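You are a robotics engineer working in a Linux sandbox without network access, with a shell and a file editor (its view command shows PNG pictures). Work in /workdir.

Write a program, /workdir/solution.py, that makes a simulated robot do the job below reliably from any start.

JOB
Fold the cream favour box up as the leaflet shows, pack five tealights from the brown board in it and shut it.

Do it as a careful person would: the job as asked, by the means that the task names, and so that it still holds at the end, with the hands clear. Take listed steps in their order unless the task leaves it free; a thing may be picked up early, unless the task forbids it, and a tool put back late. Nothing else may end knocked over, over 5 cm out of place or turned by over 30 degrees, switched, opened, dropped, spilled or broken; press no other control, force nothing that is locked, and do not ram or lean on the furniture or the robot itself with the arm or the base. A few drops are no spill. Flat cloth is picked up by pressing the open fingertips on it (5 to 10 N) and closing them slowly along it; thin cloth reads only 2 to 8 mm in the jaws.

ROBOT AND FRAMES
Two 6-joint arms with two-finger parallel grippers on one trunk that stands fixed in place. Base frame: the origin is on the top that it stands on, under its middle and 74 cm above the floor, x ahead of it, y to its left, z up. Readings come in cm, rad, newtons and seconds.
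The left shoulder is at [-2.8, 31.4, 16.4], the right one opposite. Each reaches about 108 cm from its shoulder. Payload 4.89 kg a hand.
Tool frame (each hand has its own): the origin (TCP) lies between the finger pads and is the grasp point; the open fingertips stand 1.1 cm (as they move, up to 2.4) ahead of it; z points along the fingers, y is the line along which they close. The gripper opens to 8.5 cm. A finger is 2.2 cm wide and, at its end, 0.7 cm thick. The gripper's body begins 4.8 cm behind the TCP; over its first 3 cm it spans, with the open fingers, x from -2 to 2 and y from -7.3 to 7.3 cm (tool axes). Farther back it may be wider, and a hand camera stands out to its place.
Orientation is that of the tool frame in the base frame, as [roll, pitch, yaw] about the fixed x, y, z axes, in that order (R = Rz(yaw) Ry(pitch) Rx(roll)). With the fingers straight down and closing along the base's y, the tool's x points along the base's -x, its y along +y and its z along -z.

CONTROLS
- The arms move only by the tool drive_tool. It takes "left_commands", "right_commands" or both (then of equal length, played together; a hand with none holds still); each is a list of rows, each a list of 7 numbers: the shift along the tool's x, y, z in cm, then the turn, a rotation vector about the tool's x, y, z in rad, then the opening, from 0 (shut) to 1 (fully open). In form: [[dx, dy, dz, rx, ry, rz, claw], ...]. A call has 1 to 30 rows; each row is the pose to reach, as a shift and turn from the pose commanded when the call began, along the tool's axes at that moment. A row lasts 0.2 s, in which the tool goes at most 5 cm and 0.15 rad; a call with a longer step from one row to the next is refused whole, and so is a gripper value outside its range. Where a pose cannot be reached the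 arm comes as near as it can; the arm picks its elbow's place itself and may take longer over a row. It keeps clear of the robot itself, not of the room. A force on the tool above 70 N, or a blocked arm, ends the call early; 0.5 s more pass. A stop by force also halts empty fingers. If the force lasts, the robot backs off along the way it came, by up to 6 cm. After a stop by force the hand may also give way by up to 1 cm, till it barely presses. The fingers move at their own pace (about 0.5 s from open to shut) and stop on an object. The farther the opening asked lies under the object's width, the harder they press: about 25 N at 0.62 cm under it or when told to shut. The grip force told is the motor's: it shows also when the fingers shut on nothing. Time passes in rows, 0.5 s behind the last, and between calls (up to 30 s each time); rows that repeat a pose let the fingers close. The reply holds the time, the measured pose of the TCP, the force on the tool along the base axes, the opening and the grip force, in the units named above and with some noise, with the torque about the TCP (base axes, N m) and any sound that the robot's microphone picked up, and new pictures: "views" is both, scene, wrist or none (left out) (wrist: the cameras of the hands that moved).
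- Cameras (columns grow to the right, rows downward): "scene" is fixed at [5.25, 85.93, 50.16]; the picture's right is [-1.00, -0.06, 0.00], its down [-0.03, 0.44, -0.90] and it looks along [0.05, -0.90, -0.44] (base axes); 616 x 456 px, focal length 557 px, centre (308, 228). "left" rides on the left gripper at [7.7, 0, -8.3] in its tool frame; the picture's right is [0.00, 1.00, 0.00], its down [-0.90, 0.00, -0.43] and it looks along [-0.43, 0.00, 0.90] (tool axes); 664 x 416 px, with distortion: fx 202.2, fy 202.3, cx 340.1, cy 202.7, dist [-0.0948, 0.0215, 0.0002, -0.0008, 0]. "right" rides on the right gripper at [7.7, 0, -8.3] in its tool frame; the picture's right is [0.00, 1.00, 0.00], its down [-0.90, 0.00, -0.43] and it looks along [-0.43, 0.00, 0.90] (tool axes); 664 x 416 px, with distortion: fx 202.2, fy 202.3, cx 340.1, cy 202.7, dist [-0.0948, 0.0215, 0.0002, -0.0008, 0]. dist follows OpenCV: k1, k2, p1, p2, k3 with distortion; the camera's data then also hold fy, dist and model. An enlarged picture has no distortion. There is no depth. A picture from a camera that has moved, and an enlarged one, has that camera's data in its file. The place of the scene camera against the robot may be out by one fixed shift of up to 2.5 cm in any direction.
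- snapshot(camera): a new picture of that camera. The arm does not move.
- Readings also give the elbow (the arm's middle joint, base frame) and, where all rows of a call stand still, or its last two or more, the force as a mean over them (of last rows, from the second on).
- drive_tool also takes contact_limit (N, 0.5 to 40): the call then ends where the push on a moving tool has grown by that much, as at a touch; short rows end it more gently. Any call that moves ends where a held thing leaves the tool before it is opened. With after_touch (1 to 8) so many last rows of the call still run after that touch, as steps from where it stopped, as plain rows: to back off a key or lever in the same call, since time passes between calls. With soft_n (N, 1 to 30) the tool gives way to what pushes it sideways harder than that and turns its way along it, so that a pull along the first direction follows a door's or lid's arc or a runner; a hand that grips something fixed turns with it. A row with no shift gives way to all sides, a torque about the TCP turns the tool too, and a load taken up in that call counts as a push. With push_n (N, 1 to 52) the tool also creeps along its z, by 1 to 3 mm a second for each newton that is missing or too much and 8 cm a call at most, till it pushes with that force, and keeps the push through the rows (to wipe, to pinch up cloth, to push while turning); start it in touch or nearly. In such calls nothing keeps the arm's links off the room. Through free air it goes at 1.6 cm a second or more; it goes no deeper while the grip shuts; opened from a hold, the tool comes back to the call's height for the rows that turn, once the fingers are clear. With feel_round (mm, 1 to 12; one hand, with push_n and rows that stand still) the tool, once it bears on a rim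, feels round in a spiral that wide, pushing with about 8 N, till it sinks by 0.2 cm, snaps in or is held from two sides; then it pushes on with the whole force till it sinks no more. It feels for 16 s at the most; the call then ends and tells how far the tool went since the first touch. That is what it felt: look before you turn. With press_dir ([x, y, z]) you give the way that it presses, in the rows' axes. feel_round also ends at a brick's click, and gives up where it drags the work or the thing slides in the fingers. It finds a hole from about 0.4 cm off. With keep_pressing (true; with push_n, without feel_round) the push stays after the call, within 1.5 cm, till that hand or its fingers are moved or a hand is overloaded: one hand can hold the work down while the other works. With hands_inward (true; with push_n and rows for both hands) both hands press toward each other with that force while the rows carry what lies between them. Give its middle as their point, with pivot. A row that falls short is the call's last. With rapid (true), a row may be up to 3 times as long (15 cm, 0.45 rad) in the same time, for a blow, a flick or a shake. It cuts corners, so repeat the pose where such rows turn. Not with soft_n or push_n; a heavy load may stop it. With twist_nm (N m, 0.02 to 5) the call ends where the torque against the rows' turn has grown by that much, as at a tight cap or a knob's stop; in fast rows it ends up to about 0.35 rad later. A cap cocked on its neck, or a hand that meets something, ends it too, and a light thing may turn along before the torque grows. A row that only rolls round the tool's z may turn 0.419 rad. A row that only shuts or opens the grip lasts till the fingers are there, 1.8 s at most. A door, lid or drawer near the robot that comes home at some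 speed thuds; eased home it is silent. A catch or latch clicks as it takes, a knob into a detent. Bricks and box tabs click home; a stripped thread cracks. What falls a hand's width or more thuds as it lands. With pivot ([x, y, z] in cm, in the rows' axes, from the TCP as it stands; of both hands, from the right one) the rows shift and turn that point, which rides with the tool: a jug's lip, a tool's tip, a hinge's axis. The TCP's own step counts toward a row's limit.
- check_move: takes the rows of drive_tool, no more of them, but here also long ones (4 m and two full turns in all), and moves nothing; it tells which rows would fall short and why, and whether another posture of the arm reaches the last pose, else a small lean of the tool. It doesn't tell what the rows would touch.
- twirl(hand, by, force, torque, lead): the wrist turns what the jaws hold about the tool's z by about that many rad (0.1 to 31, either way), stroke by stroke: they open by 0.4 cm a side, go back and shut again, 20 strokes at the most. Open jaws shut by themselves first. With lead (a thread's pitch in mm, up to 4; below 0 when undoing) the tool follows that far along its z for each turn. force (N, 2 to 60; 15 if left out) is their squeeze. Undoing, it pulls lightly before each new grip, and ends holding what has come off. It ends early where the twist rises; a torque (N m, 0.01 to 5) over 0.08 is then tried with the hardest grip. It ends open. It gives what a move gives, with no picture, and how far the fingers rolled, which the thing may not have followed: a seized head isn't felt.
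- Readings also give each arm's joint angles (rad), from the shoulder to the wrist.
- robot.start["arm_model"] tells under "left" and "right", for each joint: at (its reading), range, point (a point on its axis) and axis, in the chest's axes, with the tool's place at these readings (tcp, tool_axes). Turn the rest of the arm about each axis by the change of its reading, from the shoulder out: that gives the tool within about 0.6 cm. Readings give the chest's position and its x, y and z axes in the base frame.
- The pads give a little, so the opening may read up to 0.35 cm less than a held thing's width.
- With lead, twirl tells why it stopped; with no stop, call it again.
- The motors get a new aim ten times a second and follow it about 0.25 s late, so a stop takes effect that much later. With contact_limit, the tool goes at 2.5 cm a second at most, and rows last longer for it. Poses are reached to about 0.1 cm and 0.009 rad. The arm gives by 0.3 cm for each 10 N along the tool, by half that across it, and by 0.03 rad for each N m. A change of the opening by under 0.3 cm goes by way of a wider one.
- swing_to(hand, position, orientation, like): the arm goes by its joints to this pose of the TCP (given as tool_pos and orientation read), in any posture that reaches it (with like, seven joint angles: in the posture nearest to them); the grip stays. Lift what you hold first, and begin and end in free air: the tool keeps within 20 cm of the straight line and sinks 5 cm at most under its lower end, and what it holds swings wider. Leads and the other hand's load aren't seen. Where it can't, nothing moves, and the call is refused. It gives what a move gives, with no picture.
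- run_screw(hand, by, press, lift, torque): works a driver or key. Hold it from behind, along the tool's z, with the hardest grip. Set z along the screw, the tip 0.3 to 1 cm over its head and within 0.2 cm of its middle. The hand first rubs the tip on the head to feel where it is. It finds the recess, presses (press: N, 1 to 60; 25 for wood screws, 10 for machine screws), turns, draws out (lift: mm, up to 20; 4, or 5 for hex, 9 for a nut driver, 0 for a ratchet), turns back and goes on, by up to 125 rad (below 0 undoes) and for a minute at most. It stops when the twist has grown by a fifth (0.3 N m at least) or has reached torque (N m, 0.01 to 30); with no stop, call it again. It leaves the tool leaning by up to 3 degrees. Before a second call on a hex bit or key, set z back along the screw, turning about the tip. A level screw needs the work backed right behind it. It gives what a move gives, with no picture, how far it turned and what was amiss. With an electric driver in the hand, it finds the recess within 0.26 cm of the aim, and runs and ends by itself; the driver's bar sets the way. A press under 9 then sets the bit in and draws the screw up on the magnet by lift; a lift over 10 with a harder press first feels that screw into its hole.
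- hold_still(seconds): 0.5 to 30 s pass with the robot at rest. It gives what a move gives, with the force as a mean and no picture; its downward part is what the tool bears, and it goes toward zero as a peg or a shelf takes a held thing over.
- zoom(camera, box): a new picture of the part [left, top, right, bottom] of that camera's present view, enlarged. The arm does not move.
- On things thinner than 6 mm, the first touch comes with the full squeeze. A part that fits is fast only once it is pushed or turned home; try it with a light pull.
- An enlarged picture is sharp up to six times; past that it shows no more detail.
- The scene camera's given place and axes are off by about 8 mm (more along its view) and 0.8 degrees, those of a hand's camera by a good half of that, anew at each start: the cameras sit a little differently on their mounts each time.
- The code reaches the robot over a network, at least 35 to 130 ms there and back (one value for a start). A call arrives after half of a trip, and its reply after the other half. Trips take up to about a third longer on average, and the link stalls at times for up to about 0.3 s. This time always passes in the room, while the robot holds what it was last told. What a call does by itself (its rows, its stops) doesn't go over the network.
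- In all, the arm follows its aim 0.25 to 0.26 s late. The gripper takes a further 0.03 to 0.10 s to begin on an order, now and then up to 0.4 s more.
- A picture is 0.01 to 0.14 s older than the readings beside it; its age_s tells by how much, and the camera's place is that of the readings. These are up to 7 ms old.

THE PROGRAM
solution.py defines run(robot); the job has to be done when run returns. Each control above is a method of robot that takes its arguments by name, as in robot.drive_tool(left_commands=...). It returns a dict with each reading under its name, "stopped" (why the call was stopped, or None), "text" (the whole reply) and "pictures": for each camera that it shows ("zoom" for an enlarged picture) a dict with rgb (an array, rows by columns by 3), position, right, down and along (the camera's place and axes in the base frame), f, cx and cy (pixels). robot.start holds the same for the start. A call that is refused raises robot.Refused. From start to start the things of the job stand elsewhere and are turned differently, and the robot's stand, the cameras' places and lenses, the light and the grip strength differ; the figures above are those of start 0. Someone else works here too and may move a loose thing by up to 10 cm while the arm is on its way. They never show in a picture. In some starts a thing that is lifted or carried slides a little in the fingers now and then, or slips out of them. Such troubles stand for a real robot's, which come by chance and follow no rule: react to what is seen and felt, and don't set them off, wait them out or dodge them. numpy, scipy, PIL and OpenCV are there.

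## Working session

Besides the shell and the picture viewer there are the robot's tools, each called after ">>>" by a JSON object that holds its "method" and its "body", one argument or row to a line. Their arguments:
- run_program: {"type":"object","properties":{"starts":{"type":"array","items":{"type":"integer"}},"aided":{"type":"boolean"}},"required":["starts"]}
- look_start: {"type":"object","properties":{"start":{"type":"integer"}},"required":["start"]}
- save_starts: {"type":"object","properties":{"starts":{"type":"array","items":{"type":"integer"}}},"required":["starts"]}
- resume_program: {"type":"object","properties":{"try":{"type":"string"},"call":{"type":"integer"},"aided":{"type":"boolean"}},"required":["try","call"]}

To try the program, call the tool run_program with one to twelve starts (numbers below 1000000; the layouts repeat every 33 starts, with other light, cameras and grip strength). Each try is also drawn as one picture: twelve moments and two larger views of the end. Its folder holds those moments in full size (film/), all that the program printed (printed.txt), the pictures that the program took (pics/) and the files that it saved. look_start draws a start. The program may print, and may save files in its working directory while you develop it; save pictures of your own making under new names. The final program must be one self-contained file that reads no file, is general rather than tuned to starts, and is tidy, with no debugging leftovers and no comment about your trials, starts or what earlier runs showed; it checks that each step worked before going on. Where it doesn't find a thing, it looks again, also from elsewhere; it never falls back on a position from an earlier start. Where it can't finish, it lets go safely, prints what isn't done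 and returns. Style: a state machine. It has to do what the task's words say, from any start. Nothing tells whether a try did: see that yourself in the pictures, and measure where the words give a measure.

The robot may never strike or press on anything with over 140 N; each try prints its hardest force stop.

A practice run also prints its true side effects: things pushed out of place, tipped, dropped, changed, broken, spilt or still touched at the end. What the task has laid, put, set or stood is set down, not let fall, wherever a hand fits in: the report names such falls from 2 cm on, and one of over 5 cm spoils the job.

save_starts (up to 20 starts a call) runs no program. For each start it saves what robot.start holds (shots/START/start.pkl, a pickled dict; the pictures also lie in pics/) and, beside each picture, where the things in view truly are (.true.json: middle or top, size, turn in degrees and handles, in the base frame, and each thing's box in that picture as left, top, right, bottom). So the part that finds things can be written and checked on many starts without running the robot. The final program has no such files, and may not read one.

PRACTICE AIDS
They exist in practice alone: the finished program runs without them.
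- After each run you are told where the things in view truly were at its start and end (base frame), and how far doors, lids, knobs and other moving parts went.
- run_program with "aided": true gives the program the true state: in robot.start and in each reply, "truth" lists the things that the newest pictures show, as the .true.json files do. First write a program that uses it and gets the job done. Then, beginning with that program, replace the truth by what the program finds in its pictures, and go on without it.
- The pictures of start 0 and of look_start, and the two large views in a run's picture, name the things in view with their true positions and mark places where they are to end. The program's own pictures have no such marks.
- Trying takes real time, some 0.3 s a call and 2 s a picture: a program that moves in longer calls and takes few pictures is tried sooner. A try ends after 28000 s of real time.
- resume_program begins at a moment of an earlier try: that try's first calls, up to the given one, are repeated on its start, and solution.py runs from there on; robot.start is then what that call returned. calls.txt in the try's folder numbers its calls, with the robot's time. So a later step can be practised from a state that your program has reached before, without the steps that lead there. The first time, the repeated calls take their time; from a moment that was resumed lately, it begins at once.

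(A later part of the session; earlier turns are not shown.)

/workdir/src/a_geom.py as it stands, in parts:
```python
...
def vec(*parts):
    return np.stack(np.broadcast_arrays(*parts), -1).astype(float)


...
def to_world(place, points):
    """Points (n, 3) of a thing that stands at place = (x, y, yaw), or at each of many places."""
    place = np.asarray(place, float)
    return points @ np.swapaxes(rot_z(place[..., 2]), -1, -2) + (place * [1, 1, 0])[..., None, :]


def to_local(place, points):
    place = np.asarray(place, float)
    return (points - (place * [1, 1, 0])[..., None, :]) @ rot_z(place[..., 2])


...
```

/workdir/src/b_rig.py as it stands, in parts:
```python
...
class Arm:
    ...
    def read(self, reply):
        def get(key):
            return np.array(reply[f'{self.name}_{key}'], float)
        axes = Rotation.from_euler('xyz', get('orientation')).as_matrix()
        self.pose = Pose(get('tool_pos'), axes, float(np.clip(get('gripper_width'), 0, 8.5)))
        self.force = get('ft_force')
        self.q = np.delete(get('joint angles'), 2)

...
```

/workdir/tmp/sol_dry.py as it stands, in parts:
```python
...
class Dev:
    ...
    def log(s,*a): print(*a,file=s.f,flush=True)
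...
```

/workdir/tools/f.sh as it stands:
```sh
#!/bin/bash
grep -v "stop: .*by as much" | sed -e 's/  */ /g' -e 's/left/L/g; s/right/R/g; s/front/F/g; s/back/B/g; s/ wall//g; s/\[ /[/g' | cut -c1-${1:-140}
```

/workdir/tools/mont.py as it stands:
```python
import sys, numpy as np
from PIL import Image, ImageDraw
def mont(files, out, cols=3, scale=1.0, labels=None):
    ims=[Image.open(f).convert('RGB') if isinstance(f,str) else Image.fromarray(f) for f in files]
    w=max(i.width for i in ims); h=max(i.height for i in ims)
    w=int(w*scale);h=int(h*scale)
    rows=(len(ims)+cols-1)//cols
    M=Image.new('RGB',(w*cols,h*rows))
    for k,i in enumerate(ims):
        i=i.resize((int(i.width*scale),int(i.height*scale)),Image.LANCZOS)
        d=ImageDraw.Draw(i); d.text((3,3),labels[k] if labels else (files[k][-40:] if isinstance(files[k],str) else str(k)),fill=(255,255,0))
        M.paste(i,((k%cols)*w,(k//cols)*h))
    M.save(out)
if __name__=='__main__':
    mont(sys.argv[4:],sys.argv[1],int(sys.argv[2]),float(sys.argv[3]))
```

View /workdir/tmp/m2.png

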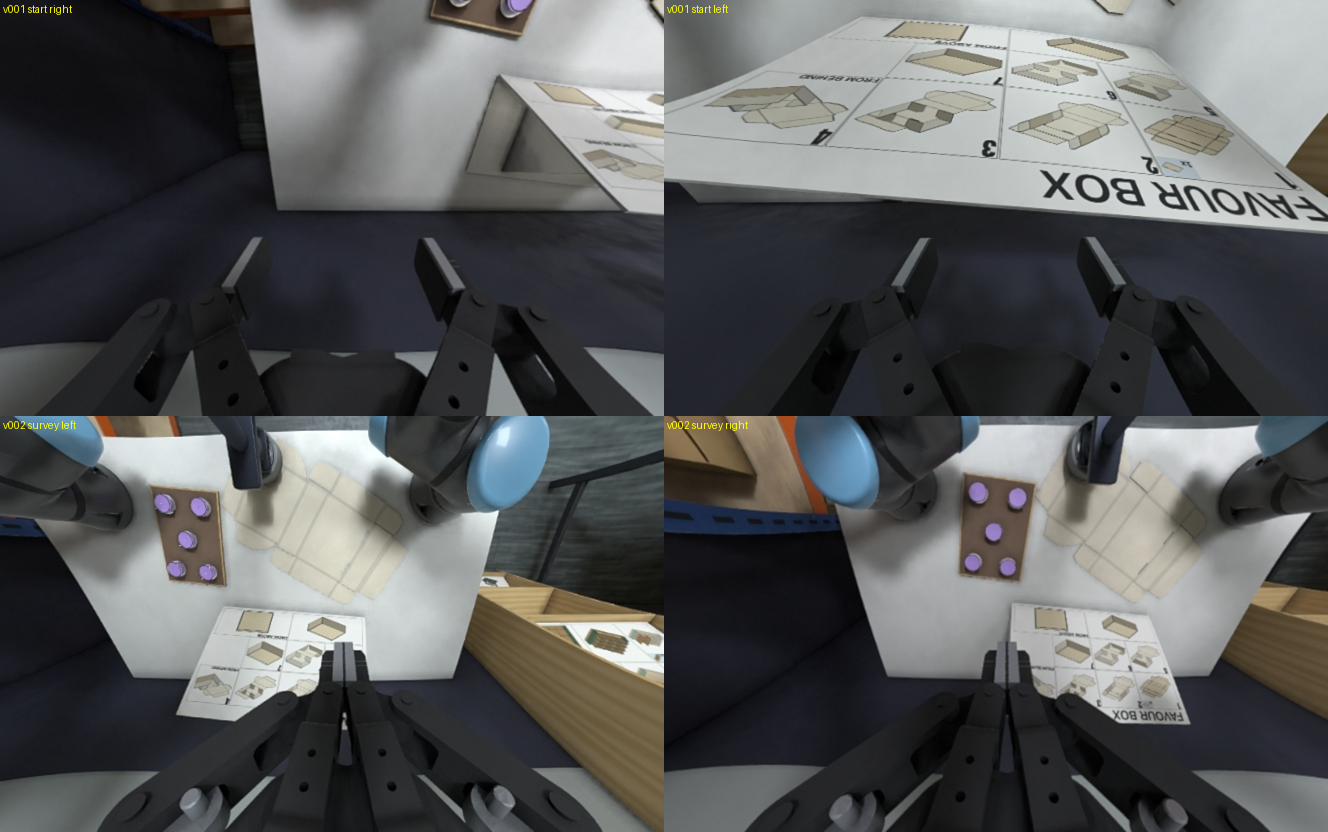

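View /workdir/tmp/m1.png

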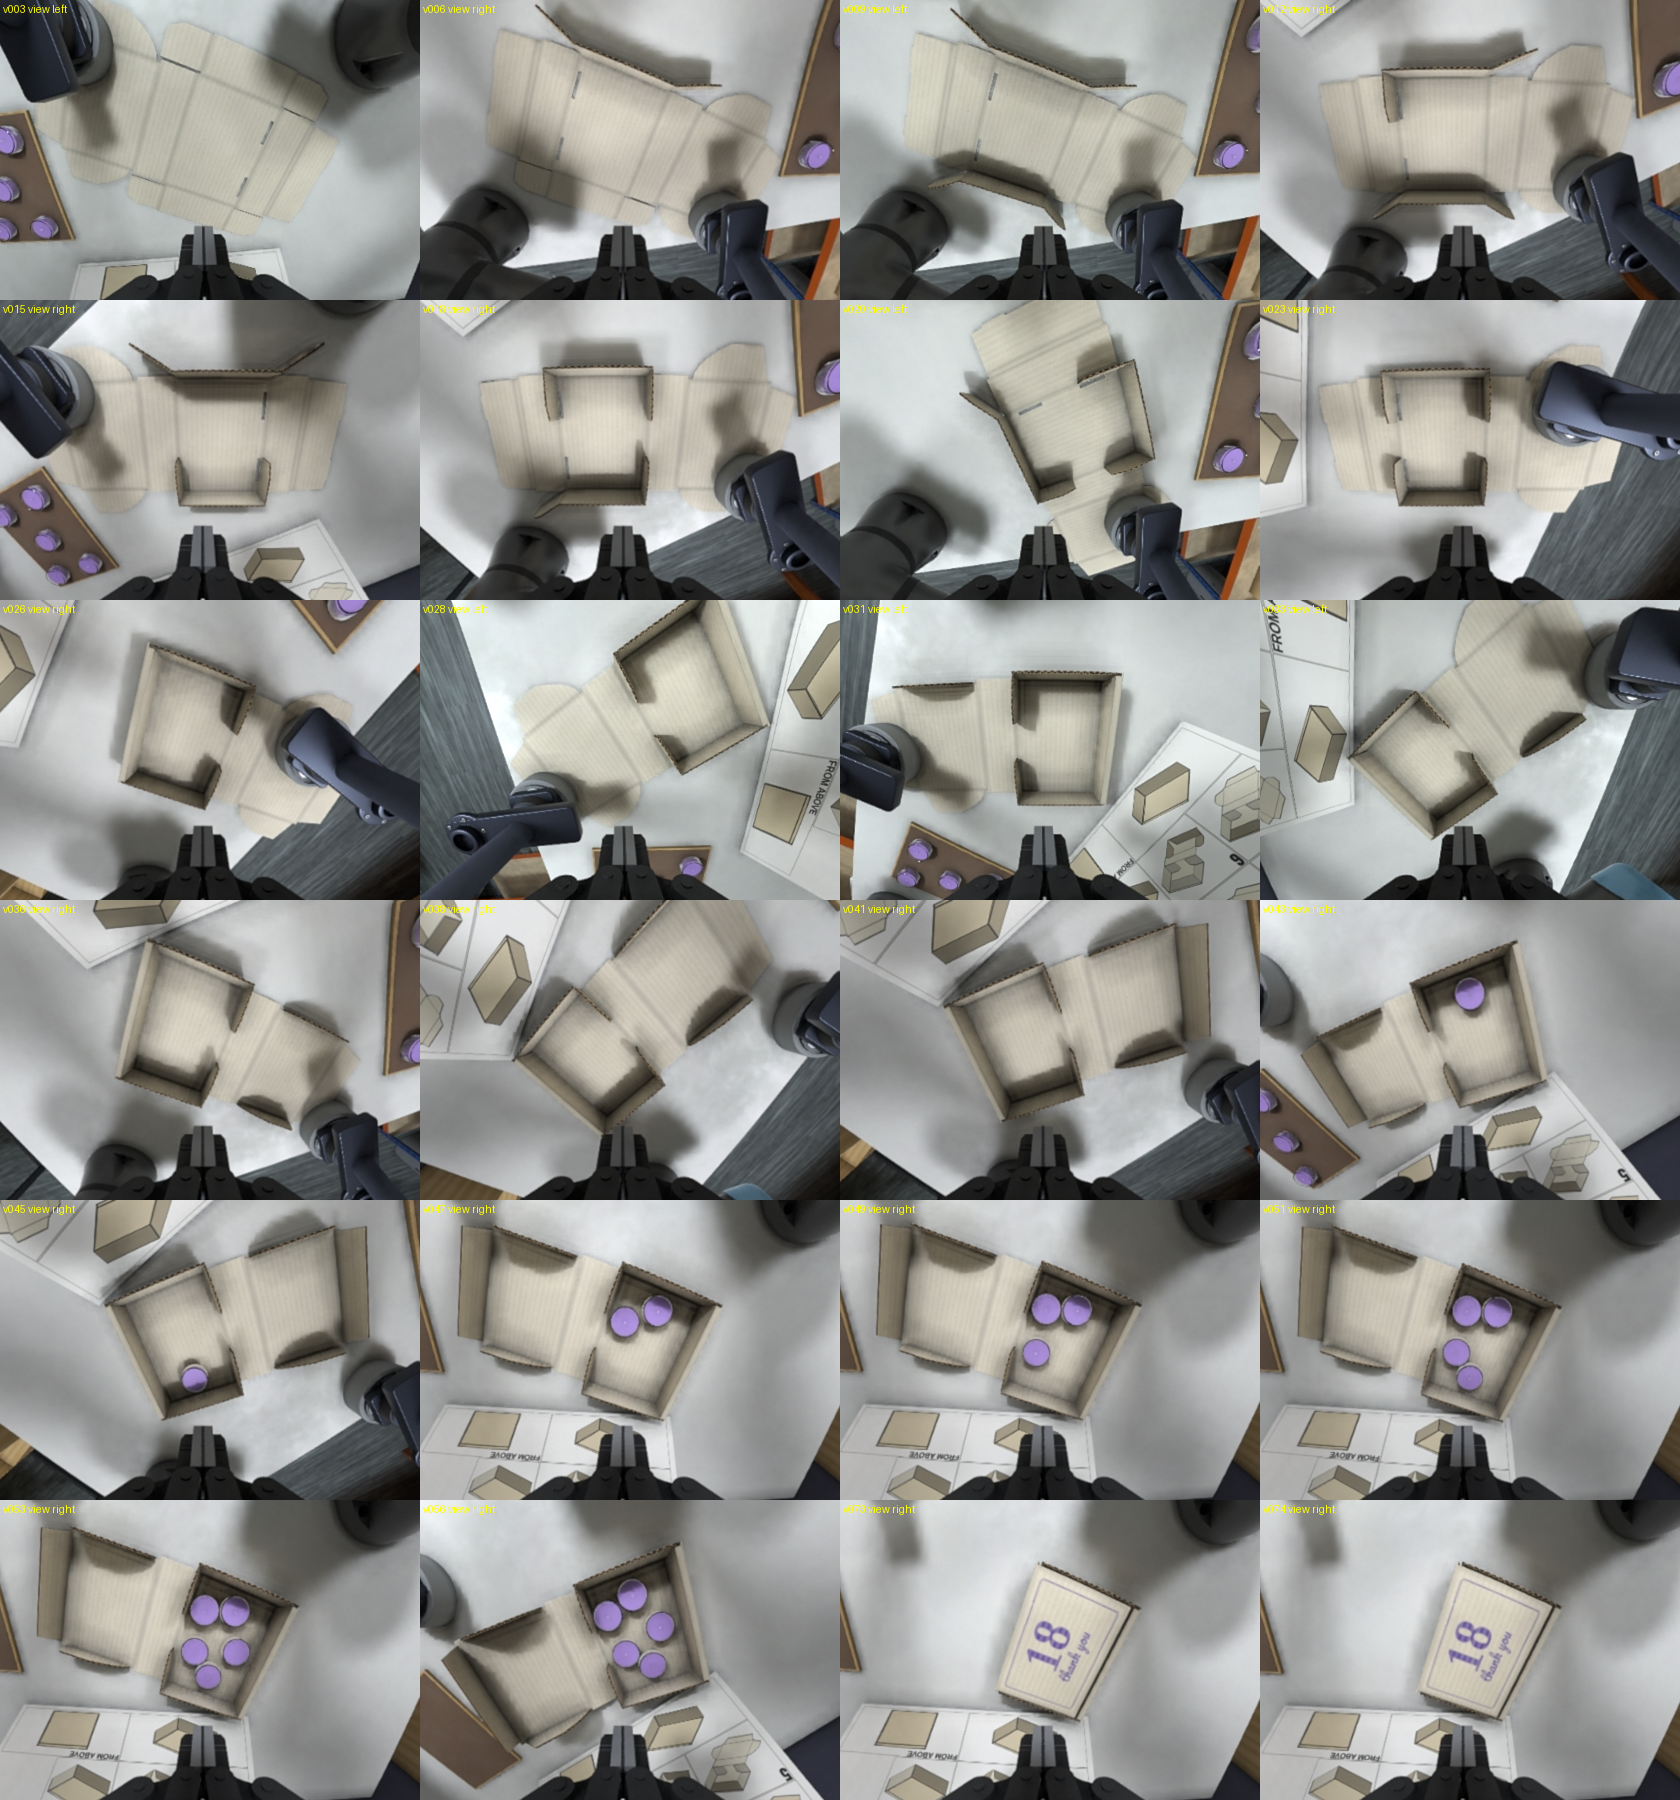

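```bash
cd /workdir; grep -h "stop:" runs/04[3-6]*/log.txt | grep -v "by as much\|held thing\|out of reach" | tools/f.sh 220; grep -n -B6 -A3 "87 N\|force" runs/046_start143/log.txt | tools/f.sh 200 | head -30; grep -H "\] up f" runs/04*/log.txt | sed -e 's/runs.//; s/.log.txt//; s/f \[.*hf [0-9.]*//' | tools/f.sh 90; sed -n '/== pack_one/,/== raise_back/p' runs/046_start17/log.txt | tools/f.sh 170 | head -70
```

```text
 stop: stopped in row 3 (L hand): the force on the tool passed its limit at 70 N (the readings are from after the stop); the commanded pose is now the measured one | [1.24 0.15 2.24 2.38 2.02 -1.06]
 stop: stopped in row 2 (R hand): the force on the tool passed its limit at 74 N (the readings are from after the stop); the commanded pose is now the measured one | [0.62 0.21 1.99 1.96 1.15 -0.81]
 stop: stopped in row 2 (L hand): the force on the tool passed its limit at 84 N (the readings are from after the stop); the commanded pose is now the measured one | [0.74 0.06 2.09 1.91 1.59 2.28]
 stop: stopped in row 2 (R hand): the force on the tool passed its limit at 74 N (the readings are from after the stop); the commanded pose is now the measured one | [0.7 0.23 1.94 1.96 1.2 -0.84]
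 stop: stopped in row 5 (L hand): the force on the tool passed its limit at 79 N (the readings are from after the stop); the commanded pose is now the measured one | [1.04 0.73 1.56 2.63 1.42 -0.37] [-0.34 -0.24 2.56 2.3
 stop: stopped in row 5 (L hand): the force on the tool passed its limit at 70 N (the readings are from after the stop); the commanded pose is now the measured one | [1.02 0.76 1.43 2.37 1.46 -0.3 ] [-0.39 -0.36 2.64 2.3
 stop: stopped in row 9 (L hand): the force on the tool passed its limit at 87 N (the readings are from after the stop); the commanded pose is now the measured one | [0.33 0.04 2.34 2.16 1.02 -1.97] [0.86 -0.04 2.07 1.99
 stop: stopped in row 5 (R hand): the arm was blocked (forearm on something outside); the commanded pose is now the measured one | the R forearm leant on something, up to 38 N [-1.64 -0.12 1.63 1.51 1.59 -1.64]
1-survey [13.4 22.5 3. ] [15.9 -22.6 -110. ] [47.9 2. -90. ] 5
2-variant 90 150
3-[10] t=14.9 view R [13.4 22.5 3. ] 
4-== fold_flap ['L side', 'R side']
5- plan L side -1.6 1 [-5. -10. 8.13 1.34 1.9 -2.32 0.52 -0.48 -180. ]
6- plan R side 2.4 1 [1.12 -3.23 -25. 1.18 -3.74 2.31 -0.26 -0.47 45.65]
8- touch -0.03362012124943292 [-0.3 0. 0.8]
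9- [23] preload f [10.1 0.6 2.5] w 0.01 z 0.24 hf 34.1 
10- [24] stroke 1 f [9.1 -1.1 2.8] w 0.01 z 3.22 hf 34.6 
--
15-== fold_flap ['L side']
16- plan L side -1.5 1 [-5. -6. -0.24 0.66 2.41 -4.5 0.6 -0.45 -164.26]
17- plan moved L side 2.3 [20.79 17.36 11.81]
18- shift R 1 3.0 [13.4 22.4 3. ] -> [20.79 17.36 11.81]
19-[44] t=118.0 view R [20.7 17.3 12. ] 
20- plan L side 2.5 1 [-1.4 -7.46 16.3 1.79 3.9 -2.29 0.21 0.04 -168.34]
22- touch -0.028007679736442137 [0.3 0.4 1.9]
23- [57] preload f [12.5 -0.4 3.3] w 0.0 z 0.28 hf 38.6 
24- [58] stroke 1 f [10.8 2.1 5.1] w 0.0 z 3.22 hf 37.2 
25- [60] preload f [13. -0.6 1.8] w 0.0 z 0.44 hf 36.3 
26- [61] stroke 2 f [11. 1.1 8.8] w 0.0 z 3.57 hf 35.8 
27- [63] over f [2.1 -0. 7.8] w 0.0 z 2.35 hf 36.0 
28-[68] t=176.3 view R [20.9 17.4 12. ] L side=90.7 L B ear=-28.4 L F ear=-28.5
29-== turn_ear ['L F ear', 'R F ear', 'L B ear', 'R B ear']
30- plan L F ear 2.3 -1 [0. 0. 0.94 0.49 3.51 -3.97 0.18 -0.43 153.27]
32- touch -0.11077644074240456 [0.3 0.8 1.5]
33- [80] gripped f [0.2 -0.5 0.6] w 0.33 z 3.19 hf 29.9 
34- [83] ear over f [-0.7 -0.6 -2.4] w 0.29 z 3.23 hf 29.3 
35-[90] t=233.5 view L [21. 17.5 11. ] L side=88.3 L F ear=88.0
36-== turn_ear ['R F ear', 'L B ear', 'R B ear']
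040_start1: [173] up inner=53.0 top=17.9 F=83.9 R F ear=89.1 
040_start11: [186] up inner=43.2 top=26.1 F=83.1 R F ear=89.1 
040_start25: [187] up inner=51.7 top=21.7 F=81.1 L F ear=88.8 R F ear=88.9 
040_start4: [186] up inner=18.9 top=55.0 F=74.8 
040_start4: [236] up 
041_start1: [184] up inner=17.3 top=42.8 F=90.5 R F ear=90.2 L F ear=90.2 
041_start11: [194] up inner=24.3 top=34.8 F=90.5 R F ear=90.3 L F ear=90.3 
041_start17: [186] up inner=16.5 top=40.5 F=90.5 L F ear=90.7 R F ear=90.2 
041_start25: [190] up inner=13.9 top=40.9 F=90.5 L F ear=90.1 
042_start1: [171] up inner=13.5 top=44.2 F=90.5 R F ear=90.2 L F ear=90.2 
042_start11: [187] up inner=19.0 top=39.9 F=90.5 L F ear=90.2 R F ear=90.2 
042_start17: [182] up inner=52.0 top=14.3 F=90.5 R F ear=90.2 L F ear=90.3 
042_start25: [186] up inner=12.3 top=48.0 F=90.5 L F ear=90.3 
043_start1: [169] up inner=15.8 top=40.6 F=90.5 R F ear=90.2 L F ear=90.2 
043_start11: [181] up inner=22.0 top=39.9 F=90.5 L F ear=90.1 
043_start14: [209] up inner=13.6 top=47.3 F=90.5 L F ear=90.1 R F ear=90.1 
043_start17: [179] up inner=16.0 top=41.6 F=90.5 R F ear=90.3 L F ear=90.2 
044_start1: [169] up inner=15.2 top=42.6 F=90.5 R F ear=90.2 
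044_start11: [184] up inner=14.3 top=42.5 F=90.5 R F ear=90.0 
044_start14: [208] up inner=13.5 top=47.1 F=88.2 R F ear=89.5 
044_start17: [191] up inner=14.7 top=42.0 F=90.5 L F ear=91.1 
045_start1: [179] up inner=18.9 top=40.3 F=90.5 L F ear=90.2 R F ear=90.2 
045_start11: [186] up inner=35.5 top=26.4 L side=88.2 F=90.5 L F ear=90.3 
045_start17: [181] up inner=13.8 top=50.4 F=86.7 R F ear=89.4 L F ear=89.4 
045_start23: [180] up inner=14.7 top=45.4 F=90.5 L F ear=90.3 
046_start11: [187] up inner=44.5 top=19.3 F=90.5 R F ear=90.4 L F ear=90.4 
046_start110: [184] up inner=26.8 top=34.8 F=90.5 L F ear=90.2 
046_start143: [210] up inner=14.9 top=45.3 F=90.5 L F ear=90.3 R F ear=90.3 
046_start17: [179] up inner=13.3 top=38.5 F=90.5 L F ear=90.3 
046_start34: [170] up inner=13.3 top=44.8 F=90.5 R F ear=90.2 
== pack_one (0, [(5.2, 0)])
 plan tealight 2.5 1 [2.22 -41.85 0.03 0.53]
LIGHT MOVED [16.9 -5.1 1.9] [20.8 -4.2 1.9]
 lifted 4.21 [0.5 0.4 0.6] False
 carried 4.21 [-0.2 0.6 0.1] False
 down True 0.0880955839437303 4.21 [-0.7 0. 0.3]
 slid 4.21 [0.4 0.5 0.2]
 open 4.85 [0.8 -0.2 0.6]
[347] t=876.9 view L [24. 9.6 20. ] 
[[4.8, 0.1, 1.3], [-20.3, -13.8, 1.9], [-16.1, -29.1, 1.9], [-7.5, -26.7, 1.9], [-14.0, -20.2, 1.9]]
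== pack_one (90, [(0, 1.5), (1.5, 3.6), (2.7, 3.6)])
 plan tealight 2.5 1 [2.9 3.56 -0.18 0.53]
LIGHT MOVED [26.1 -18.1 1.9] [27.7 -18.7 1.9]
 lifted 4.18 [-0.1 0.2 0.4] False
 carried 4.18 [0.5 0.4 0.5] False
 down False 0.27810672713723505 4.18 [-0.4 -0.4 -1. ]
 slid 4.18 [-0.4 -0.1 -0.4]
 open 4.83 [-0.4 0. 0.1]
[362] t=909.8 view L [24. 9.6 20. ] 
[[4.9, 0.0, 1.3], [2.4, 3.9, 1.3], [-16.1, -29.1, 1.9], [-14.0, -20.2, 1.9], [-20.3, -13.8, 1.9]]
== pack_one (90, [(-2.6, 0.5), (-2.8, 3.6), (-2, 3.6)])
 plan tealight 2.4 1 [2.82 42.55 -3.26 0.52]
LIGHT MOVED [17.8 -14.2 1.9] [20.2 -13.4 1.9]
 lifted 4.15 [0.1 0.3 0. ] False
 carried 4.15 [-0.1 0. -0.6] False
 down True 0.12168605744639294 4.15 [-0.2 -0.7 0.7]
 slid 4.15 [0. 0. -0.1]
 open 4.84 [-0.2 -0.3 0. ]
[377] t=942.4 view L [24. 9.6 20. ] R B ear=82.7
[[4.9, 0.0, 1.3], [4.1, 4.6, 1.3], [-1.8, 3.4, 1.3], [-16.1, -29.1, 1.9], [-20.3, -13.8, 1.9]]
== pack_one (0, [(-5.8, 0.1), (-5.2, 0.1)])
 plan tealight 2.3 1 [1.21 83.55 -6.18 0.84]
LIGHT MOVED [9.6 -10.3 1.9] [12.7 -8. 1.9]
 lifted 4.18 [0. 0.2 -1.5] False
 carried 4.18 [0. -0.5 -0.6] False
 down False 0.010989669882668363 4.18 [1.6 0.5 -0.4]
 slid 4.18 [0.2 -0.7 -0.7]
 open 4.81 [0.4 0.2 0.4]
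[392] t=975.3 view L [24. 9.6 20. ] 
[[4.9, 0.0, 1.3], [4.1, 4.6, 1.3], [-1.8, 3.4, 1.3], [-5.0, 0.1, 1.3], [-16.1, -29.1, 1.9]]
== pack_one (90, [(0, -2.5)])
 plan tealight 2.3 1 [0.49 -128.6 7.31 1.61]
LIGHT MOVED [18.8 -23.3 1.9] [19.5 -22.5 1.9]
 lifted 4.18 [-1.3 -0.8 -1. ] False
 carried 4.18 [0. -0.1 -0.1] False
 down True -0.0038454287601923376 4.18 [-0.1 -0.4 -0.9]
 slid 4.18 [-0.3 0.3 0.4]
 open 4.84 [-0.4 0.1 0. ]
[407] t=1007.2 view L [24. 9.6 20. ] 
[[5.2, 0.1, 1.3], [4.1, 4.6, 1.3], [-1.8, 3.4, 1.3], [-5.0, 0.1, 1.3], [0.0, -2.2, 1.3]]
== raise_B
```

```bash
cd /workdir; cat > /tmp/t1.py <<'E'
import sys,pickle,glob,os
exec(open('/workdir/src/a_geom.py').read()+open('/workdir/src/b_rig.py').read())
np.set_printoptions(precision=2,suppress=True,linewidth=200)
for n in sorted(int(os.path.basename(d)) for d in glob.glob('shots/*')):
    s=pickle.load(open(f'shots/{n}/start.pkl','rb')); L,R=Arm('left',s),Arm('right',s)
    print(n,n%33,L.pose.p.round().astype(int),L.q[[0,1,2,5]].round(1),R.pose.p.round().astype(int),R.q[[0,1,2,5]].round(1))
E
python3 /tmp/t1.py | sed 's/  */ /g'; python3 - <<'E'
from PIL import Image
im=Image.open('/workdir/runs/046_start44/film.png'); print(im.size); im.resize((im.width*2//3,im.height*2//3)).save('/workdir/tmp/m1.png')
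E
```

```text
0 0 [39 -2 25] [0.7 0.1 1.7 0.7] [ 50 -61 31] [-0.7 -0.1 1.7 -0.7]
1 1 [47 2 29] [0.5 0.2 1.5 0.5] [ 46 -49 26] [-0.5 -0.3 2. -0.5]
2 2 [55 9 32] [0.4 0.2 1.4 0.4] [ 48 -29 26] [-0. -0.1 1.9 -0. ]
3 3 [56 1 25] [0.5 0.3 1.4 0.5] [ 43 -56 33] [-0.7 -0.3 1.8 -0.7]
4 4 [39 -2 27] [0.7 0.1 1.6 0.7] [ 40 -54 24] [-0.7 -0.4 2.1 -0.7]
5 5 [53 19 31] [0.2 0. 1.6 0.2] [ 52 -22 28] [ 0.1 -0. 1.8 0.1]
6 6 [56 -3 31] [0.5 0.4 1.2 0.5] [ 33 -45 33] [-0.6 -0.6 2. -0.6]
7 7 [58 14 27] [0.3 0.2 1.5 0.3] [ 52 -21 33] [ 0.2 -0. 1.6 0.2]
8 8 [56 1 27] [0.5 0.4 1.4 0.5] [ 39 -49 33] [-0.6 -0.4 1.9 -0.6]
9 9 [39 -1 25] [0.7 0.1 1.7 0.7] [ 41 -45 32] [-0.5 -0.4 2. -0.5]
10 10 [39 -2 27] [0.7 0.1 1.7 0.7] [ 52 -57 32] [-0.6 -0.1 1.7 -0.6]
11 11 [47 -6 24] [0.7 0.3 1.4 0.7] [ 33 -51 32] [-0.8 -0.6 2.1 -0.8]
12 12 [39 -3 25] [0.7 0.1 1.7 0.7] [ 34 -44 27] [-0.6 -0.6 2.2 -0.6]
13 13 [56 2 24] [0.5 0.3 1.4 0.5] [ 36 -48 30] [-0.6 -0.5 2.1 -0.6]
14 14 [39 52 34] [-0.7 -0.4 1.9 -0.7] [47 0 25] [0.6 0.2 1.6 0.6]
15 15 [55 11 26] [0.3 0.2 1.6 0.3] [ 49 -28 27] [ 0. -0.1 1.9 0. ]
16 16 [44 52 27] [-0.6 -0.3 2. -0.6] [47 0 27] [0.6 0.2 1.5 0.6]
17 17 [56 22 26] [0.1 0.1 1.7 0.1] [ 51 -23 29] [ 0.1 -0. 1.8 0.1]
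18 18 [56 4 28] [0.4 0.3 1.4 0.4] [ 51 -49 31] [-0.4 -0.1 1.8 -0.4]
19 19 [61 52 30] [-0.4 0.1 1.6 -0.4] [47 3 28] [0.6 0.2 1.4 0.6]
20 20 [49 49 26] [-0.5 -0.2 1.9 -0.5] [47 -1 28] [0.5 0.2 1.5 0.5]
21 21 [32 46 31] [-0.7 -0.7 2.1 -0.7] [47 6 26] [0.6 0.3 1.4 0.6]
22 22 [47 -3 24] [0.6 0.3 1.5 0.6] [ 43 -48 31] [-0.5 -0.3 1.9 -0.5]
23 23 [56 6 31] [0.4 0.3 1.4 0.4] [ 48 -41 31] [-0.3 -0.2 1.9 -0.3]
24 24 [47 5 34] [0.5 0.1 1.5 0.5] [ 45 -51 30] [-0.6 -0.3 1.9 -0.6]
25 25 [56 1 25] [0.5 0.3 1.4 0.5] [ 53 -38 29] [-0.2 -0.1 1.8 -0.2]
26 26 [56 6 32] [0.4 0.3 1.3 0.4] [ 45 -45 26] [-0.4 -0.3 2. -0.4]
27 27 [55 11 30] [0.3 0.2 1.5 0.3] [ 48 -29 34] [ 0. -0.2 1.7 0. ]
28 28 [47 -3 25] [0.6 0.3 1.5 0.6] [ 51 -28 25] [ 0. -0.1 1.9 0. ]
29 29 [38 52 34] [-0.7 -0.4 1.9 -0.7] [47 8 27] [0.7 0.3 1.4 0.7]
30 30 [47 3 31] [0.5 0.1 1.5 0.5] [ 40 -44 24] [-0.5 -0.4 2.2 -0.5]
31 31 [47 0 30] [0.6 0.2 1.5 0.6] [ 44 -47 31] [-0.5 -0.3 1.9 -0.5]
32 32 [46 12 26] [ 0.4 -0. 1.8 0.4] [ 54 -28 29] [ 0. -0. 1.7 0. ]
33 0 [39 -4 31] [0.7 0.1 1.5 0.7] [ 25 -64 31] [-1.4 -0.6 2.1 -1.4]
34 1 [56 3 27] [0.4 0.3 1.4 0.4] [ 50 -46 34] [-0.4 -0.2 1.7 -0.4]
35 2 [55 9 30] [0.4 0.2 1.4 0.4] [ 59 -36 29] [-0.1 0.1 1.6 -0.1]
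36 3 [47 1 29] [0.6 0.2 1.5 0.6] [ 52 -59 30] [-0.6 -0. 1.7 -0.6]
37 4 [39 -1 26] [0.7 0.1 1.7 0.7] [ 42 -45 25] [-0.5 -0.4 2.1 -0.5]
38 5 [56 21 28] [0.1 0.1 1.7 0.1] [ 51 -22 33] [ 0.1 -0. 1.7 0.1]
39 6 [ 55 -10 25] [0.6 0.5 1.1 0.6] [ 45 -50 34] [-0.6 -0.3 1.8 -0.6]
40 7 [59 19 26] [0.2 0.2 1.6 0.2] [ 49 -26 25] [ 0. -0.1 1.9 0. ]
41 8 [47 2 29] [0.5 0.2 1.5 0.5] [ 42 -52 28] [-0.6 -0.3 2. -0.6]
42 9 [47 -2 32] [0.6 0.2 1.4 0.6] [ 54 -60 25] [-0.6 0. 1.8 -0.6]
43 10 [39 -5 25] [0.7 0.2 1.6 0.7] [ 48 -50 24] [-0.5 -0.2 2. -0.5]
44 11 [47 -6 28] [0.6 0.3 1.4 0.6] [ 18 -95 37] [-1.6 0.1 1.4 -1.6]
45 12 [47 -6 26] [0.6 0.3 1.4 0.6] [ 41 -47 33] [-0.5 -0.4 1.9 -0.5]
46 13 [38 -6 32] [0.7 0.2 1.5 0.7] [ 52 -61 32] [-0.7 -0. 1.7 -0.7]
47 14 [48 50 24] [-0.5 -0.2 2. -0.5] [47 9 25] [0.7 0.4 1.4 0.7]
48 15 [55 12 28] [0.3 0.2 1.6 0.3] [ 57 -37 23] [-0.2 0. 1.8 -0.2]
49 16 [36 43 29] [-0.5 -0.6 2.1 -0.5] [47 2 26] [0.6 0.3 1.5 0.6]
50 17 [51 24 29] [ 0.1 -0.1 1.8 0.1] [ 53 -19 24] [0.2 0.1 1.8 0.2]
51 18 [47 8 25] [0.4 0.1 1.7 0.4] [ 44 -35 27] [-0.2 -0.3 2. -0.2]
52 19 [47 51 26] [-0.5 -0.2 2. -0.5] [47 -2 34] [0.5 0.2 1.4 0.5]
77 11 [47 -1 28] [0.6 0.2 1.5 0.6] [ 47 -61 33] [-0.7 -0.1 1.8 -0.7]
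110 11 [47 -6 28] [0.7 0.3 1.4 0.7] [ 52 -54 28] [-0.5 -0.1 1.8 -0.5]
143 11 [47 -3 24] [0.6 0.3 1.5 0.6] [ 38 -53 26] [-0.7 -0.4 2.1 -0.7]
176 11 [56 0 32] [0.5 0.4 1.2 0.5] [ 50 -58 32] [-0.6 -0.1 1.7 -0.6]
209 11 [47 -6 27] [0.6 0.3 1.4 0.6] [ 46 -51 32] [-0.6 -0.2 1.9 -0.6]
1001 11 [56 -1 34] [0.5 0.4 1.1 0.5] [ 47 -53 33] [-0.6 -0.2 1.8 -0.6]
1002 12 [ 55 -10 24] [0.6 0.5 1.2 0.6] [ 40 -46 34] [-0.5 -0.4 1.9 -0.5]
1003 13 [47 -1 28] [0.6 0.2 1.5 0.6] [ 39 -55 25] [-0.8 -0.4 2.1 -0.8]
1004 14 [32 46 25] [-0.7 -0.7 2.3 -0.7] [38 6 28] [0.7 0.2 1.5 0.7]
1005 15 [47 8 34] [0.4 0.1 1.5 0.4] [ 48 -29 27] [-0. -0.2 1.9 -0. ]
1006 16 [47 52 26] [-0.6 -0.2 2. -0.6] [39 4 30] [0.7 0.1 1.5 0.7]
1007 17 [52 21 32] [ 0.2 -0. 1.7 0.2] [ 50 -24 30] [ 0.1 -0.1 1.8 0.1]
1008 18 [47 4 27] [0.5 0.1 1.6 0.5] [ 53 -49 32] [-0.4 -0.1 1.7 -0.4]
1009 19 [42 49 34] [-0.6 -0.4 1.9 -0.6] [47 2 25] [0.6 0.2 1.5 0.6]
1010 20 [43 45 31] [-0.4 -0.4 2. -0.4] [56 -5 26] [0.4 0.3 1.5 0.4]
1011 21 [43 49 32] [-0.6 -0.3 1.9 -0.6] [47 4 27] [0.6 0.3 1.4 0.6]
1012 22 [39 -4 34] [0.7 0.1 1.4 0.7] [ 40 -48 30] [-0.6 -0.4 2. -0.6]
1013 23 [56 3 32] [0.4 0.3 1.3 0.4] [ 53 -51 25] [-0.5 -0.1 1.9 -0.5]
1014 24 [47 -3 31] [0.6 0.2 1.4 0.6] [ 54 -50 24] [-0.5 -0. 1.9 -0.5]
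1015 25 [47 2 27] [0.5 0.2 1.6 0.5] [ 44 -43 28] [-0.4 -0.3 2. -0.4]
(1280, 1000)
```

View /workdir/tmp/m1.png

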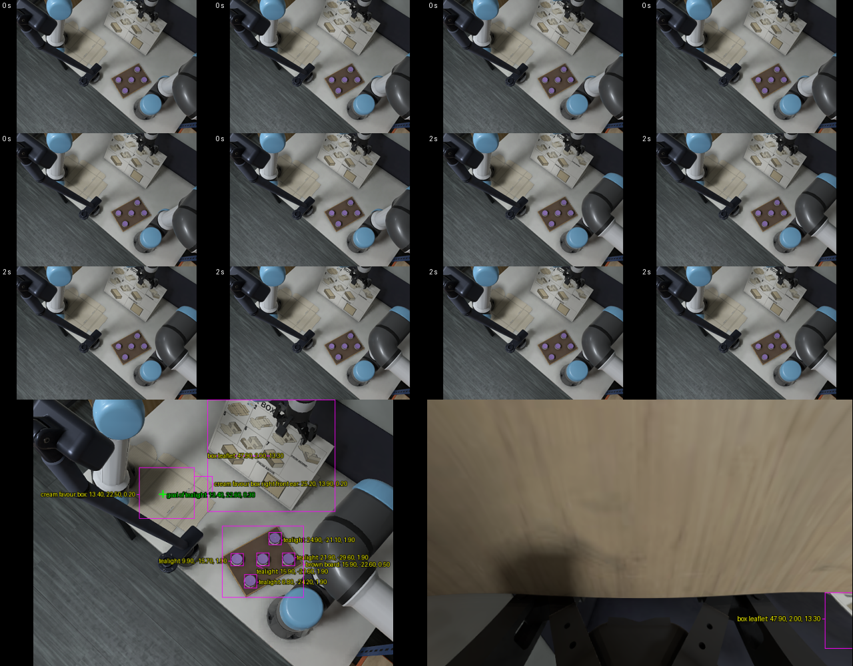

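```bash
cd /workdir; python3 - <<'E'
import pickle,sys,numpy as np,glob
sys.path.insert(0,'tools')
from mont import mont
ims=[];lab=[]
for n in (44,33,0):
    s=pickle.load(open(f'shots/{n}/start.pkl','rb'))
    for k in ('scene','right'):
        ims.append(s['pictures'][k]['rgb'][:416,:616]); lab.append(f"{n} {k} {np.round(s['pictures'][k]['position'])}")
mont(ims,'tmp/m1.png',2,1,lab)
E
tail -5 runs/031_start44/log.txt | cut -c1-200; grep -n "def run" -A8 runs/031_start44/solution.py | cut -c1-220 | head -30
```

```text
[5] hold t=8.8 l d=[ 0.05 -0.11  1.08] f=[-1.6  9.  38.7] w=0.0 gf=24.6 {} ([13.4, 22.5, 0.2], 3.0, 0)
   note: the right forearm leant on something, up to 64 N | hardest press of base, trunk or arm so far: 63 N
  resync right [ 69.   -34.22  38.66] [ 19.97 -94.84  41.43]
  resync left [ 9.25 20.67  1.68] [ 9.29 20.51  2.83]
  stopped: stopped in row 3 (right hand): the arm was blocked (forearm on something outside); the com
404:def run(robot):
405-    g=Rig(robot); L,Rt=g.L,g.Rt; j=Job(g,world((47.9,2.0,-90),(15.9,-22.6,-110)))
406-    g.play({L:[above(L.cmd,42)],Rt:[above(Rt.cmd,42)]}); j.finish=lambda:0
407-    j.fold_flap('sideR',135,78,0); E=lambda *k:edge('sideR',5.26,k[0],{},*k[1:])
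408-    j.go([hover(E(50,-1),9),E(50,-.5,1)])
409-    for top,dw in ((135,10),(135,30),(135,60),(145,10),(155,10),(165,10),(165,30)):
410-        j.go([E(t,1.1) for t in np.linspace(70,top,10)],f'over {top} {dw}',hold=2)
411-        for k in range(0,dw,30): g.call('hold_still',seconds=min(30,dw))
412-        log('   f',j.b.B.T@j.a.f)
```

View /workdir/tmp/m1.png

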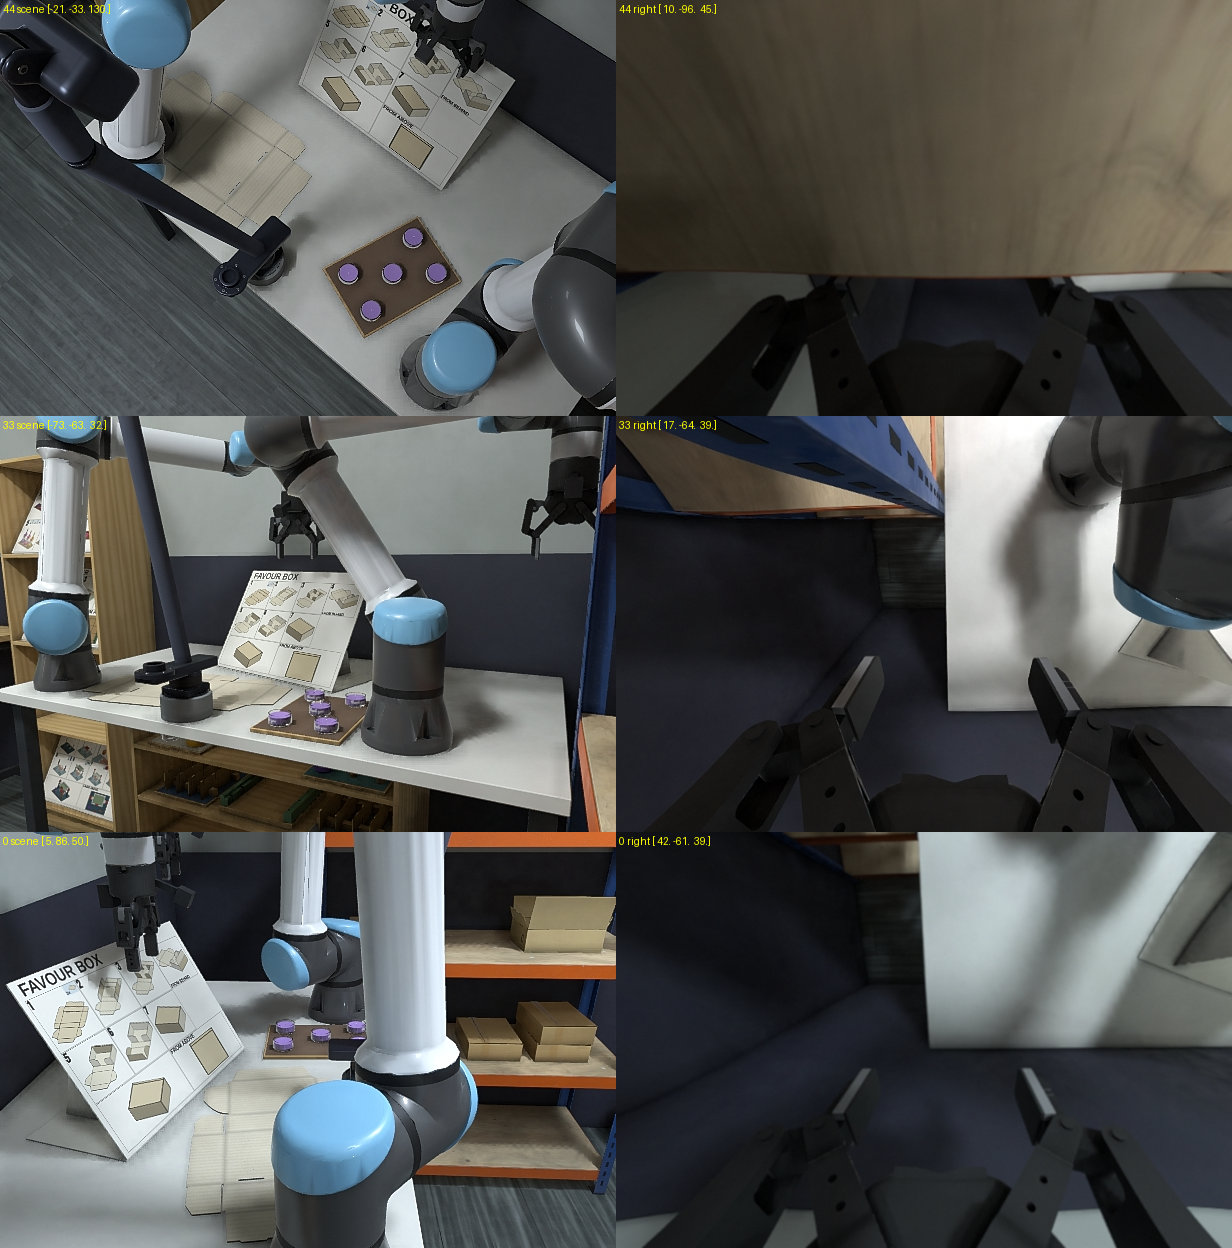

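```bash
cd /workdir; cat > tools/pl.py <<'E'
"""helpers for perception work"""
import sys,pickle,glob,os,re,time
os.environ['OMP_NUM_THREADS']='1'
sys.path.insert(0,'/workdir/tools')
from mont import mont
exec(open('/workdir/src/a_geom.py').read())
np.set_printoptions(precision=2,suppress=True,linewidth=200)
LAY=pickle.load(open('/workdir/tmp/layouts.pkl','rb'))
def layout(n):
    l=LAY[n%33]; return [np.array([*l[k][0][:2],l[k][1]],float) for k in('box','board','lf')]
def load(f): return pickle.load(open(f,'rb'))
def tplace(v,n='box'): t=v['truth'][n]; return np.array([*t['centre'][:2],t['yaw']],float)
def tstate(v): return {k:t['now'] for k,t in v['truth'].items() if 'now' in t}
E
cat > /tmp/t1.py <<'E'
exec(open('/workdir/tools/pl.py').read())
def proj(p,P):
    c=(P-p['position'])@np.array([p['right'],p['down'],p['along']]).T
    K=np.array([[p['f'],0,p['cx']],[0,p['fy'],p['cy']],[0,0,1]])
    return cv2.projectPoints(c,np.zeros(3),np.zeros(3),K,np.array(p['dist'],float))[0][:,0]
rng=np.random.default_rng(0)
for d in sorted(glob.glob('runs/04[56]_*')):
    if not os.path.exists(d+'/v002.pkl'): continue
    v=load(d+'/v002.pkl'); box,board,lf=layout(int(d.split('start')[1]))
    for k in('left','right'):
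        p=v['pictures'][k]; im=np.log(cv2.GaussianBlur(p['rgb'].astype('f'),(0,0),1)+6)
        def st(P):
            u=proj(p,P).round().astype(int); u=u[(u>0).all(1)&(u<[664,228]).all(1)]; c=im[u[:,1],u[:,0]]
            f=np.c_[np.exp(c.mean(1)),100*((c[:,0]+c[:,1])/2-c[:,2]),100*(c[:,0]-c[:,1])]
            return ' '.join('%d/%d/%d'%tuple(np.percentile(f[:,i],[15,50,85])) for i in range(3))
        card=to_world(box,vec(rng.uniform(-7,7,300),rng.uniform(-16,20,300),.3)); T=vec(rng.uniform(0,60 if lf[0]>0 else 25,3000),rng.uniform(-50,50,3000),0)
        T=T[(abs(to_local(box,T)-[0,5,0])>[16,26,9]).any(1)&(abs(to_local(board,T))>[11,15,9]).any(1)&(T[:,0]<33)&(abs(T[:,1])<32)]
        B=to_world(board,vec(rng.choice([-5.5,5.5],100),rng.uniform(-3,3,100),.9)); W=np.array([t['centre'] for t in v['tl']])+.8*Z
        print(d[5:],k[0],'| tab',st(T),'| card',st(card),'| brd',st(B),'| wax',st(W))
E
python3 /tmp/t1.py; python3 -c "
import pickle; v=pickle.load(open('/workdir/runs/046_start34/v010.pkl','rb')); print(v['truth']['leaflet'] if 'leaflet' in v['truth'] else list(v['truth'])); print(v['truth']['box']); print(list(v['truth'])); p=list(v['pictures'].values())[0]; print({k:x for k,x in p.items() if k!='rgb'})"
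```

```text
045_start1 l | tab 139/155/181 6/7/8 1/2/3 | card 147/165/172 15/15/16 5/6/6 | brd 76/77/79 29/29/30 19/20/20 | wax 132/134/144 -26/-26/-25 21/22/22
045_start1 r | tab 168/177/206 5/6/7 1/2/2 | card 146/183/193 14/15/15 5/5/6 | brd 86/88/90 28/28/30 18/19/21 | wax 154/158/164 -26/-25/-25 19/19/20
045_start11 l | tab 100/158/181 0/0/0 -4/-3/-3 | card 59/114/163 8/10/15 0/0/1 | brd 65/76/82 21/22/23 13/14/15 | wax 135/140/144 -34/-33/-33 15/15/16
045_start11 r | tab 155/181/205 5/6/7 1/1/2 | card 73/151/186 14/15/21 5/5/6 | brd 82/90/94 28/28/30 19/20/20 | wax 159/163/169 -27/-26/-25 19/19/20
045_start17 l | tab 133/197/206 7/7/8 5/6/6 | card 88/190/205 17/17/24 10/10/12 | brd 77/91/93 29/30/31 23/24/25 | wax 142/147/154 -25/-25/-24 26/26/26
045_start17 r | tab 96/214/229 -2/-1/0 -3/-3/-2 | card 92/202/219 7/8/14 1/1/3 | brd 83/86/101 19/20/21 14/15/16 | wax 162/164/177 -34/-32/-32 15/15/16
045_start2 l | tab 170/186/204 0/0/0 -2/-1/-1 | card 99/191/206 8/9/14 2/2/4 | brd 93/95/97 20/21/22 15/15/16 | wax 166/171/171 -34/-33/-33 16/17/17
045_start2 r | tab 136/151/168 0/0/1 -3/-2/-2 | card 77/153/165 9/10/16 0/1/2 | brd 72/74/76 22/23/24 15/15/17 | wax 135/137/143 -32/-31/-30 13/15/15
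045_start23 l | tab 124/195/225 -5/-4/-4 -6/-5/-4 | card 124/193/210 3/4/7 -2/-1/0 | brd 94/95/101 15/16/16 10/11/12 | wax 167/174/176 -38/-37/-36 13/13/14
045_start23 r | tab 173/191/220 1/2/3 0/0/0 | card 112/183/205 11/11/15 3/3/4 | brd 91/95/97 23/24/25 17/17/18 | wax 163/175/178 -30/-29/-28 16/18/19
045_start24 l | tab 163/198/217 0/0/0 -3/-2/-2 | card 87/197/206 8/9/15 1/1/2 | brd 95/97/99 21/22/22 14/15/16 | wax 166/173/176 -33/-33/-33 15/15/16
045_start24 r | tab 162/200/223 2/3/4 0/0/0 | card 94/204/215 11/12/19 3/3/5 | brd 100/102/103 25/25/26 17/18/18 | wax 178/186/189 -28/-27/-26 16/16/17
045_start26 l | tab 185/199/219 -1/0/0 -3/-2/-2 | card 93/206/223 8/9/15 1/1/3 | brd 90/97/102 19/20/22 13/14/15 | wax 152/163/174 -32/-31/-31 14/15/16
045_start26 r | tab 128/176/193 5/5/6 0/0/0 | card 71/169/186 14/15/22 3/3/5 | brd 83/85/89 27/28/29 17/17/18 | wax 149/160/165 -25/-25/-24 15/16/17
045_start7 l | tab 117/189/203 0/0/0 -2/-2/-1 | card 54/145/193 8/9/16 1/1/3 | brd 72/74/91 21/22/23 14/16/18 | wax 140/144/153 -32/-32/-31 17/18/18
045_start7 r | tab 120/210/221 -2/-1/0 -4/-4/-4 | card 55/141/205 7/8/14 0/0/1 | brd 76/81/97 20/21/22 13/14/15 | wax 144/152/163 -34/-33/-32 13/15/16
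046_start1 l | tab 143/156/183 6/7/7 1/2/3 | card 152/165/174 15/15/16 5/6/6 | brd 77/77/79 28/29/30 19/20/21 | wax 132/134/144 -26/-26/-25 22/22/22
046_start1 r | tab 125/177/203 4/6/7 1/1/2 | card 149/185/194 14/15/16 5/5/6 | brd 86/88/91 28/28/30 19/20/20 | wax 154/155/164 -26/-25/-24 18/19/20
046_start11 l | tab 109/160/180 0/0/0 -4/-3/-3 | card 64/134/163 8/9/15 0/0/1 | brd 63/79/82 21/22/23 13/14/14 | wax 137/142/144 -34/-33/-33 15/15/16
046_start11 r | tab 139/179/206 5/6/7 1/1/2 | card 76/171/187 14/15/21 5/5/6 | brd 83/86/94 28/28/30 19/20/20 | wax 160/163/169 -27/-26/-25 19/19/21
046_start110 l | tab 120/188/211 -2/-1/0 -3/-2/-2 | card 68/174/197 6/7/13 0/1/2 | brd 72/86/96 19/20/21 14/15/16 | wax 162/167/171 -34/-33/-33 15/15/16
046_start110 r | tab 175/204/233 2/2/3 0/0/1 | card 84/156/216 11/12/19 4/4/6 | brd 70/89/105 24/24/25 17/18/19 | wax 179/181/190 -29/-29/-28 17/18/19
046_start143 l | tab 92/148/169 2/3/3 0/0/1 | card 59/113/154 11/12/19 4/4/6 | brd 57/73/76 24/25/26 17/18/19 | wax 128/131/136 -31/-30/-29 19/20/20
046_start143 r | tab 122/187/212 -1/0/0 -2/-2/-2 | card 76/142/192 7/8/14 1/1/2 | brd 69/86/97 20/20/21 14/15/16 | wax 164/166/172 -33/-33/-32 14/15/16
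046_start17 l | tab 112/197/206 7/7/8 5/6/6 | card 89/193/206 17/17/23 10/10/12 | brd 76/79/93 29/30/31 23/24/25 | wax 142/149/155 -25/-25/-25 26/26/26
046_start17 r | tab 116/216/227 -2/-1/0 -3/-2/-2 | card 93/206/222 7/8/14 0/1/3 | brd 84/98/102 20/20/21 14/15/16 | wax 161/163/175 -34/-32/-32 15/15/16
046_start34 l | tab 180/192/227 -2/0/0 -3/-3/-2 | card 162/202/216 7/7/9 0/0/1 | brd 94/97/99 19/20/21 12/14/15 | wax 165/171/178 -34/-33/-33 15/16/16
046_start34 r | tab 123/169/197 -1/0/0 -1/0/0 | card 158/182/192 7/8/8 2/2/2 | brd 86/88/90 20/20/21 15/16/17 | wax 154/156/167 -33/-33/-32 16/17/17
046_start77 l | tab 90/161/182 0/1/2 0/0/0 | card 66/139/169 9/10/17 3/4/5 | brd 58/79/82 22/23/24 17/18/18 | wax 137/142/148 -31/-30/-30 18/19/19
046_start77 r | tab 150/190/212 0/0/0 -2/-2/-1 | card 76/171/200 8/8/14 1/1/3 | brd 73/87/98 20/21/21 15/15/16 | wax 169/173/178 -32/-32/-31 14/14/15
{'name': 'box leaflet', 'centre': [47.1, 3.3, 13.3], 'size': [42.0, 19.3, 26.5], 'yaw': -95.0, 'tilt': 0, 'foot_top_z': [0.0, 26.5]}
{'name': 'cream favour box', 'centre': [18.2, 16.4, 0.2], 'size': [17.3, 13.3, 0.3], 'yaw': 149.0, 'tilt': 0, 'foot_top_z': [0.0, 0.3]}
['box', 'tealight', 'inside', 'leaflet', 'left front ear', 'left side', 'left back ear', 'back wall', 'front wall', 'right side', 'wall top', 'right back ear', 'lid', 'right wing', 'right front ear', 'inner wall', 'left wing']
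{'position': array([13.85, 16.04, 20.99]), 'right': array([ 0.7767, -0.5073,  0.3733]), 'down': array([-0.6009, -0.7744,  0.1978]), 'along': array([ 0.1887, -0.378 , -0.9064]), 'f': 202.2, 'cx': 340.1, 'cy': 202.7, 'fy': 202.3, 'dist': array([-0.0948,  0.0215,  0.0002, -0.0008,  0.    ]), 'model': 'radial', 'age_s': 0.013}
```

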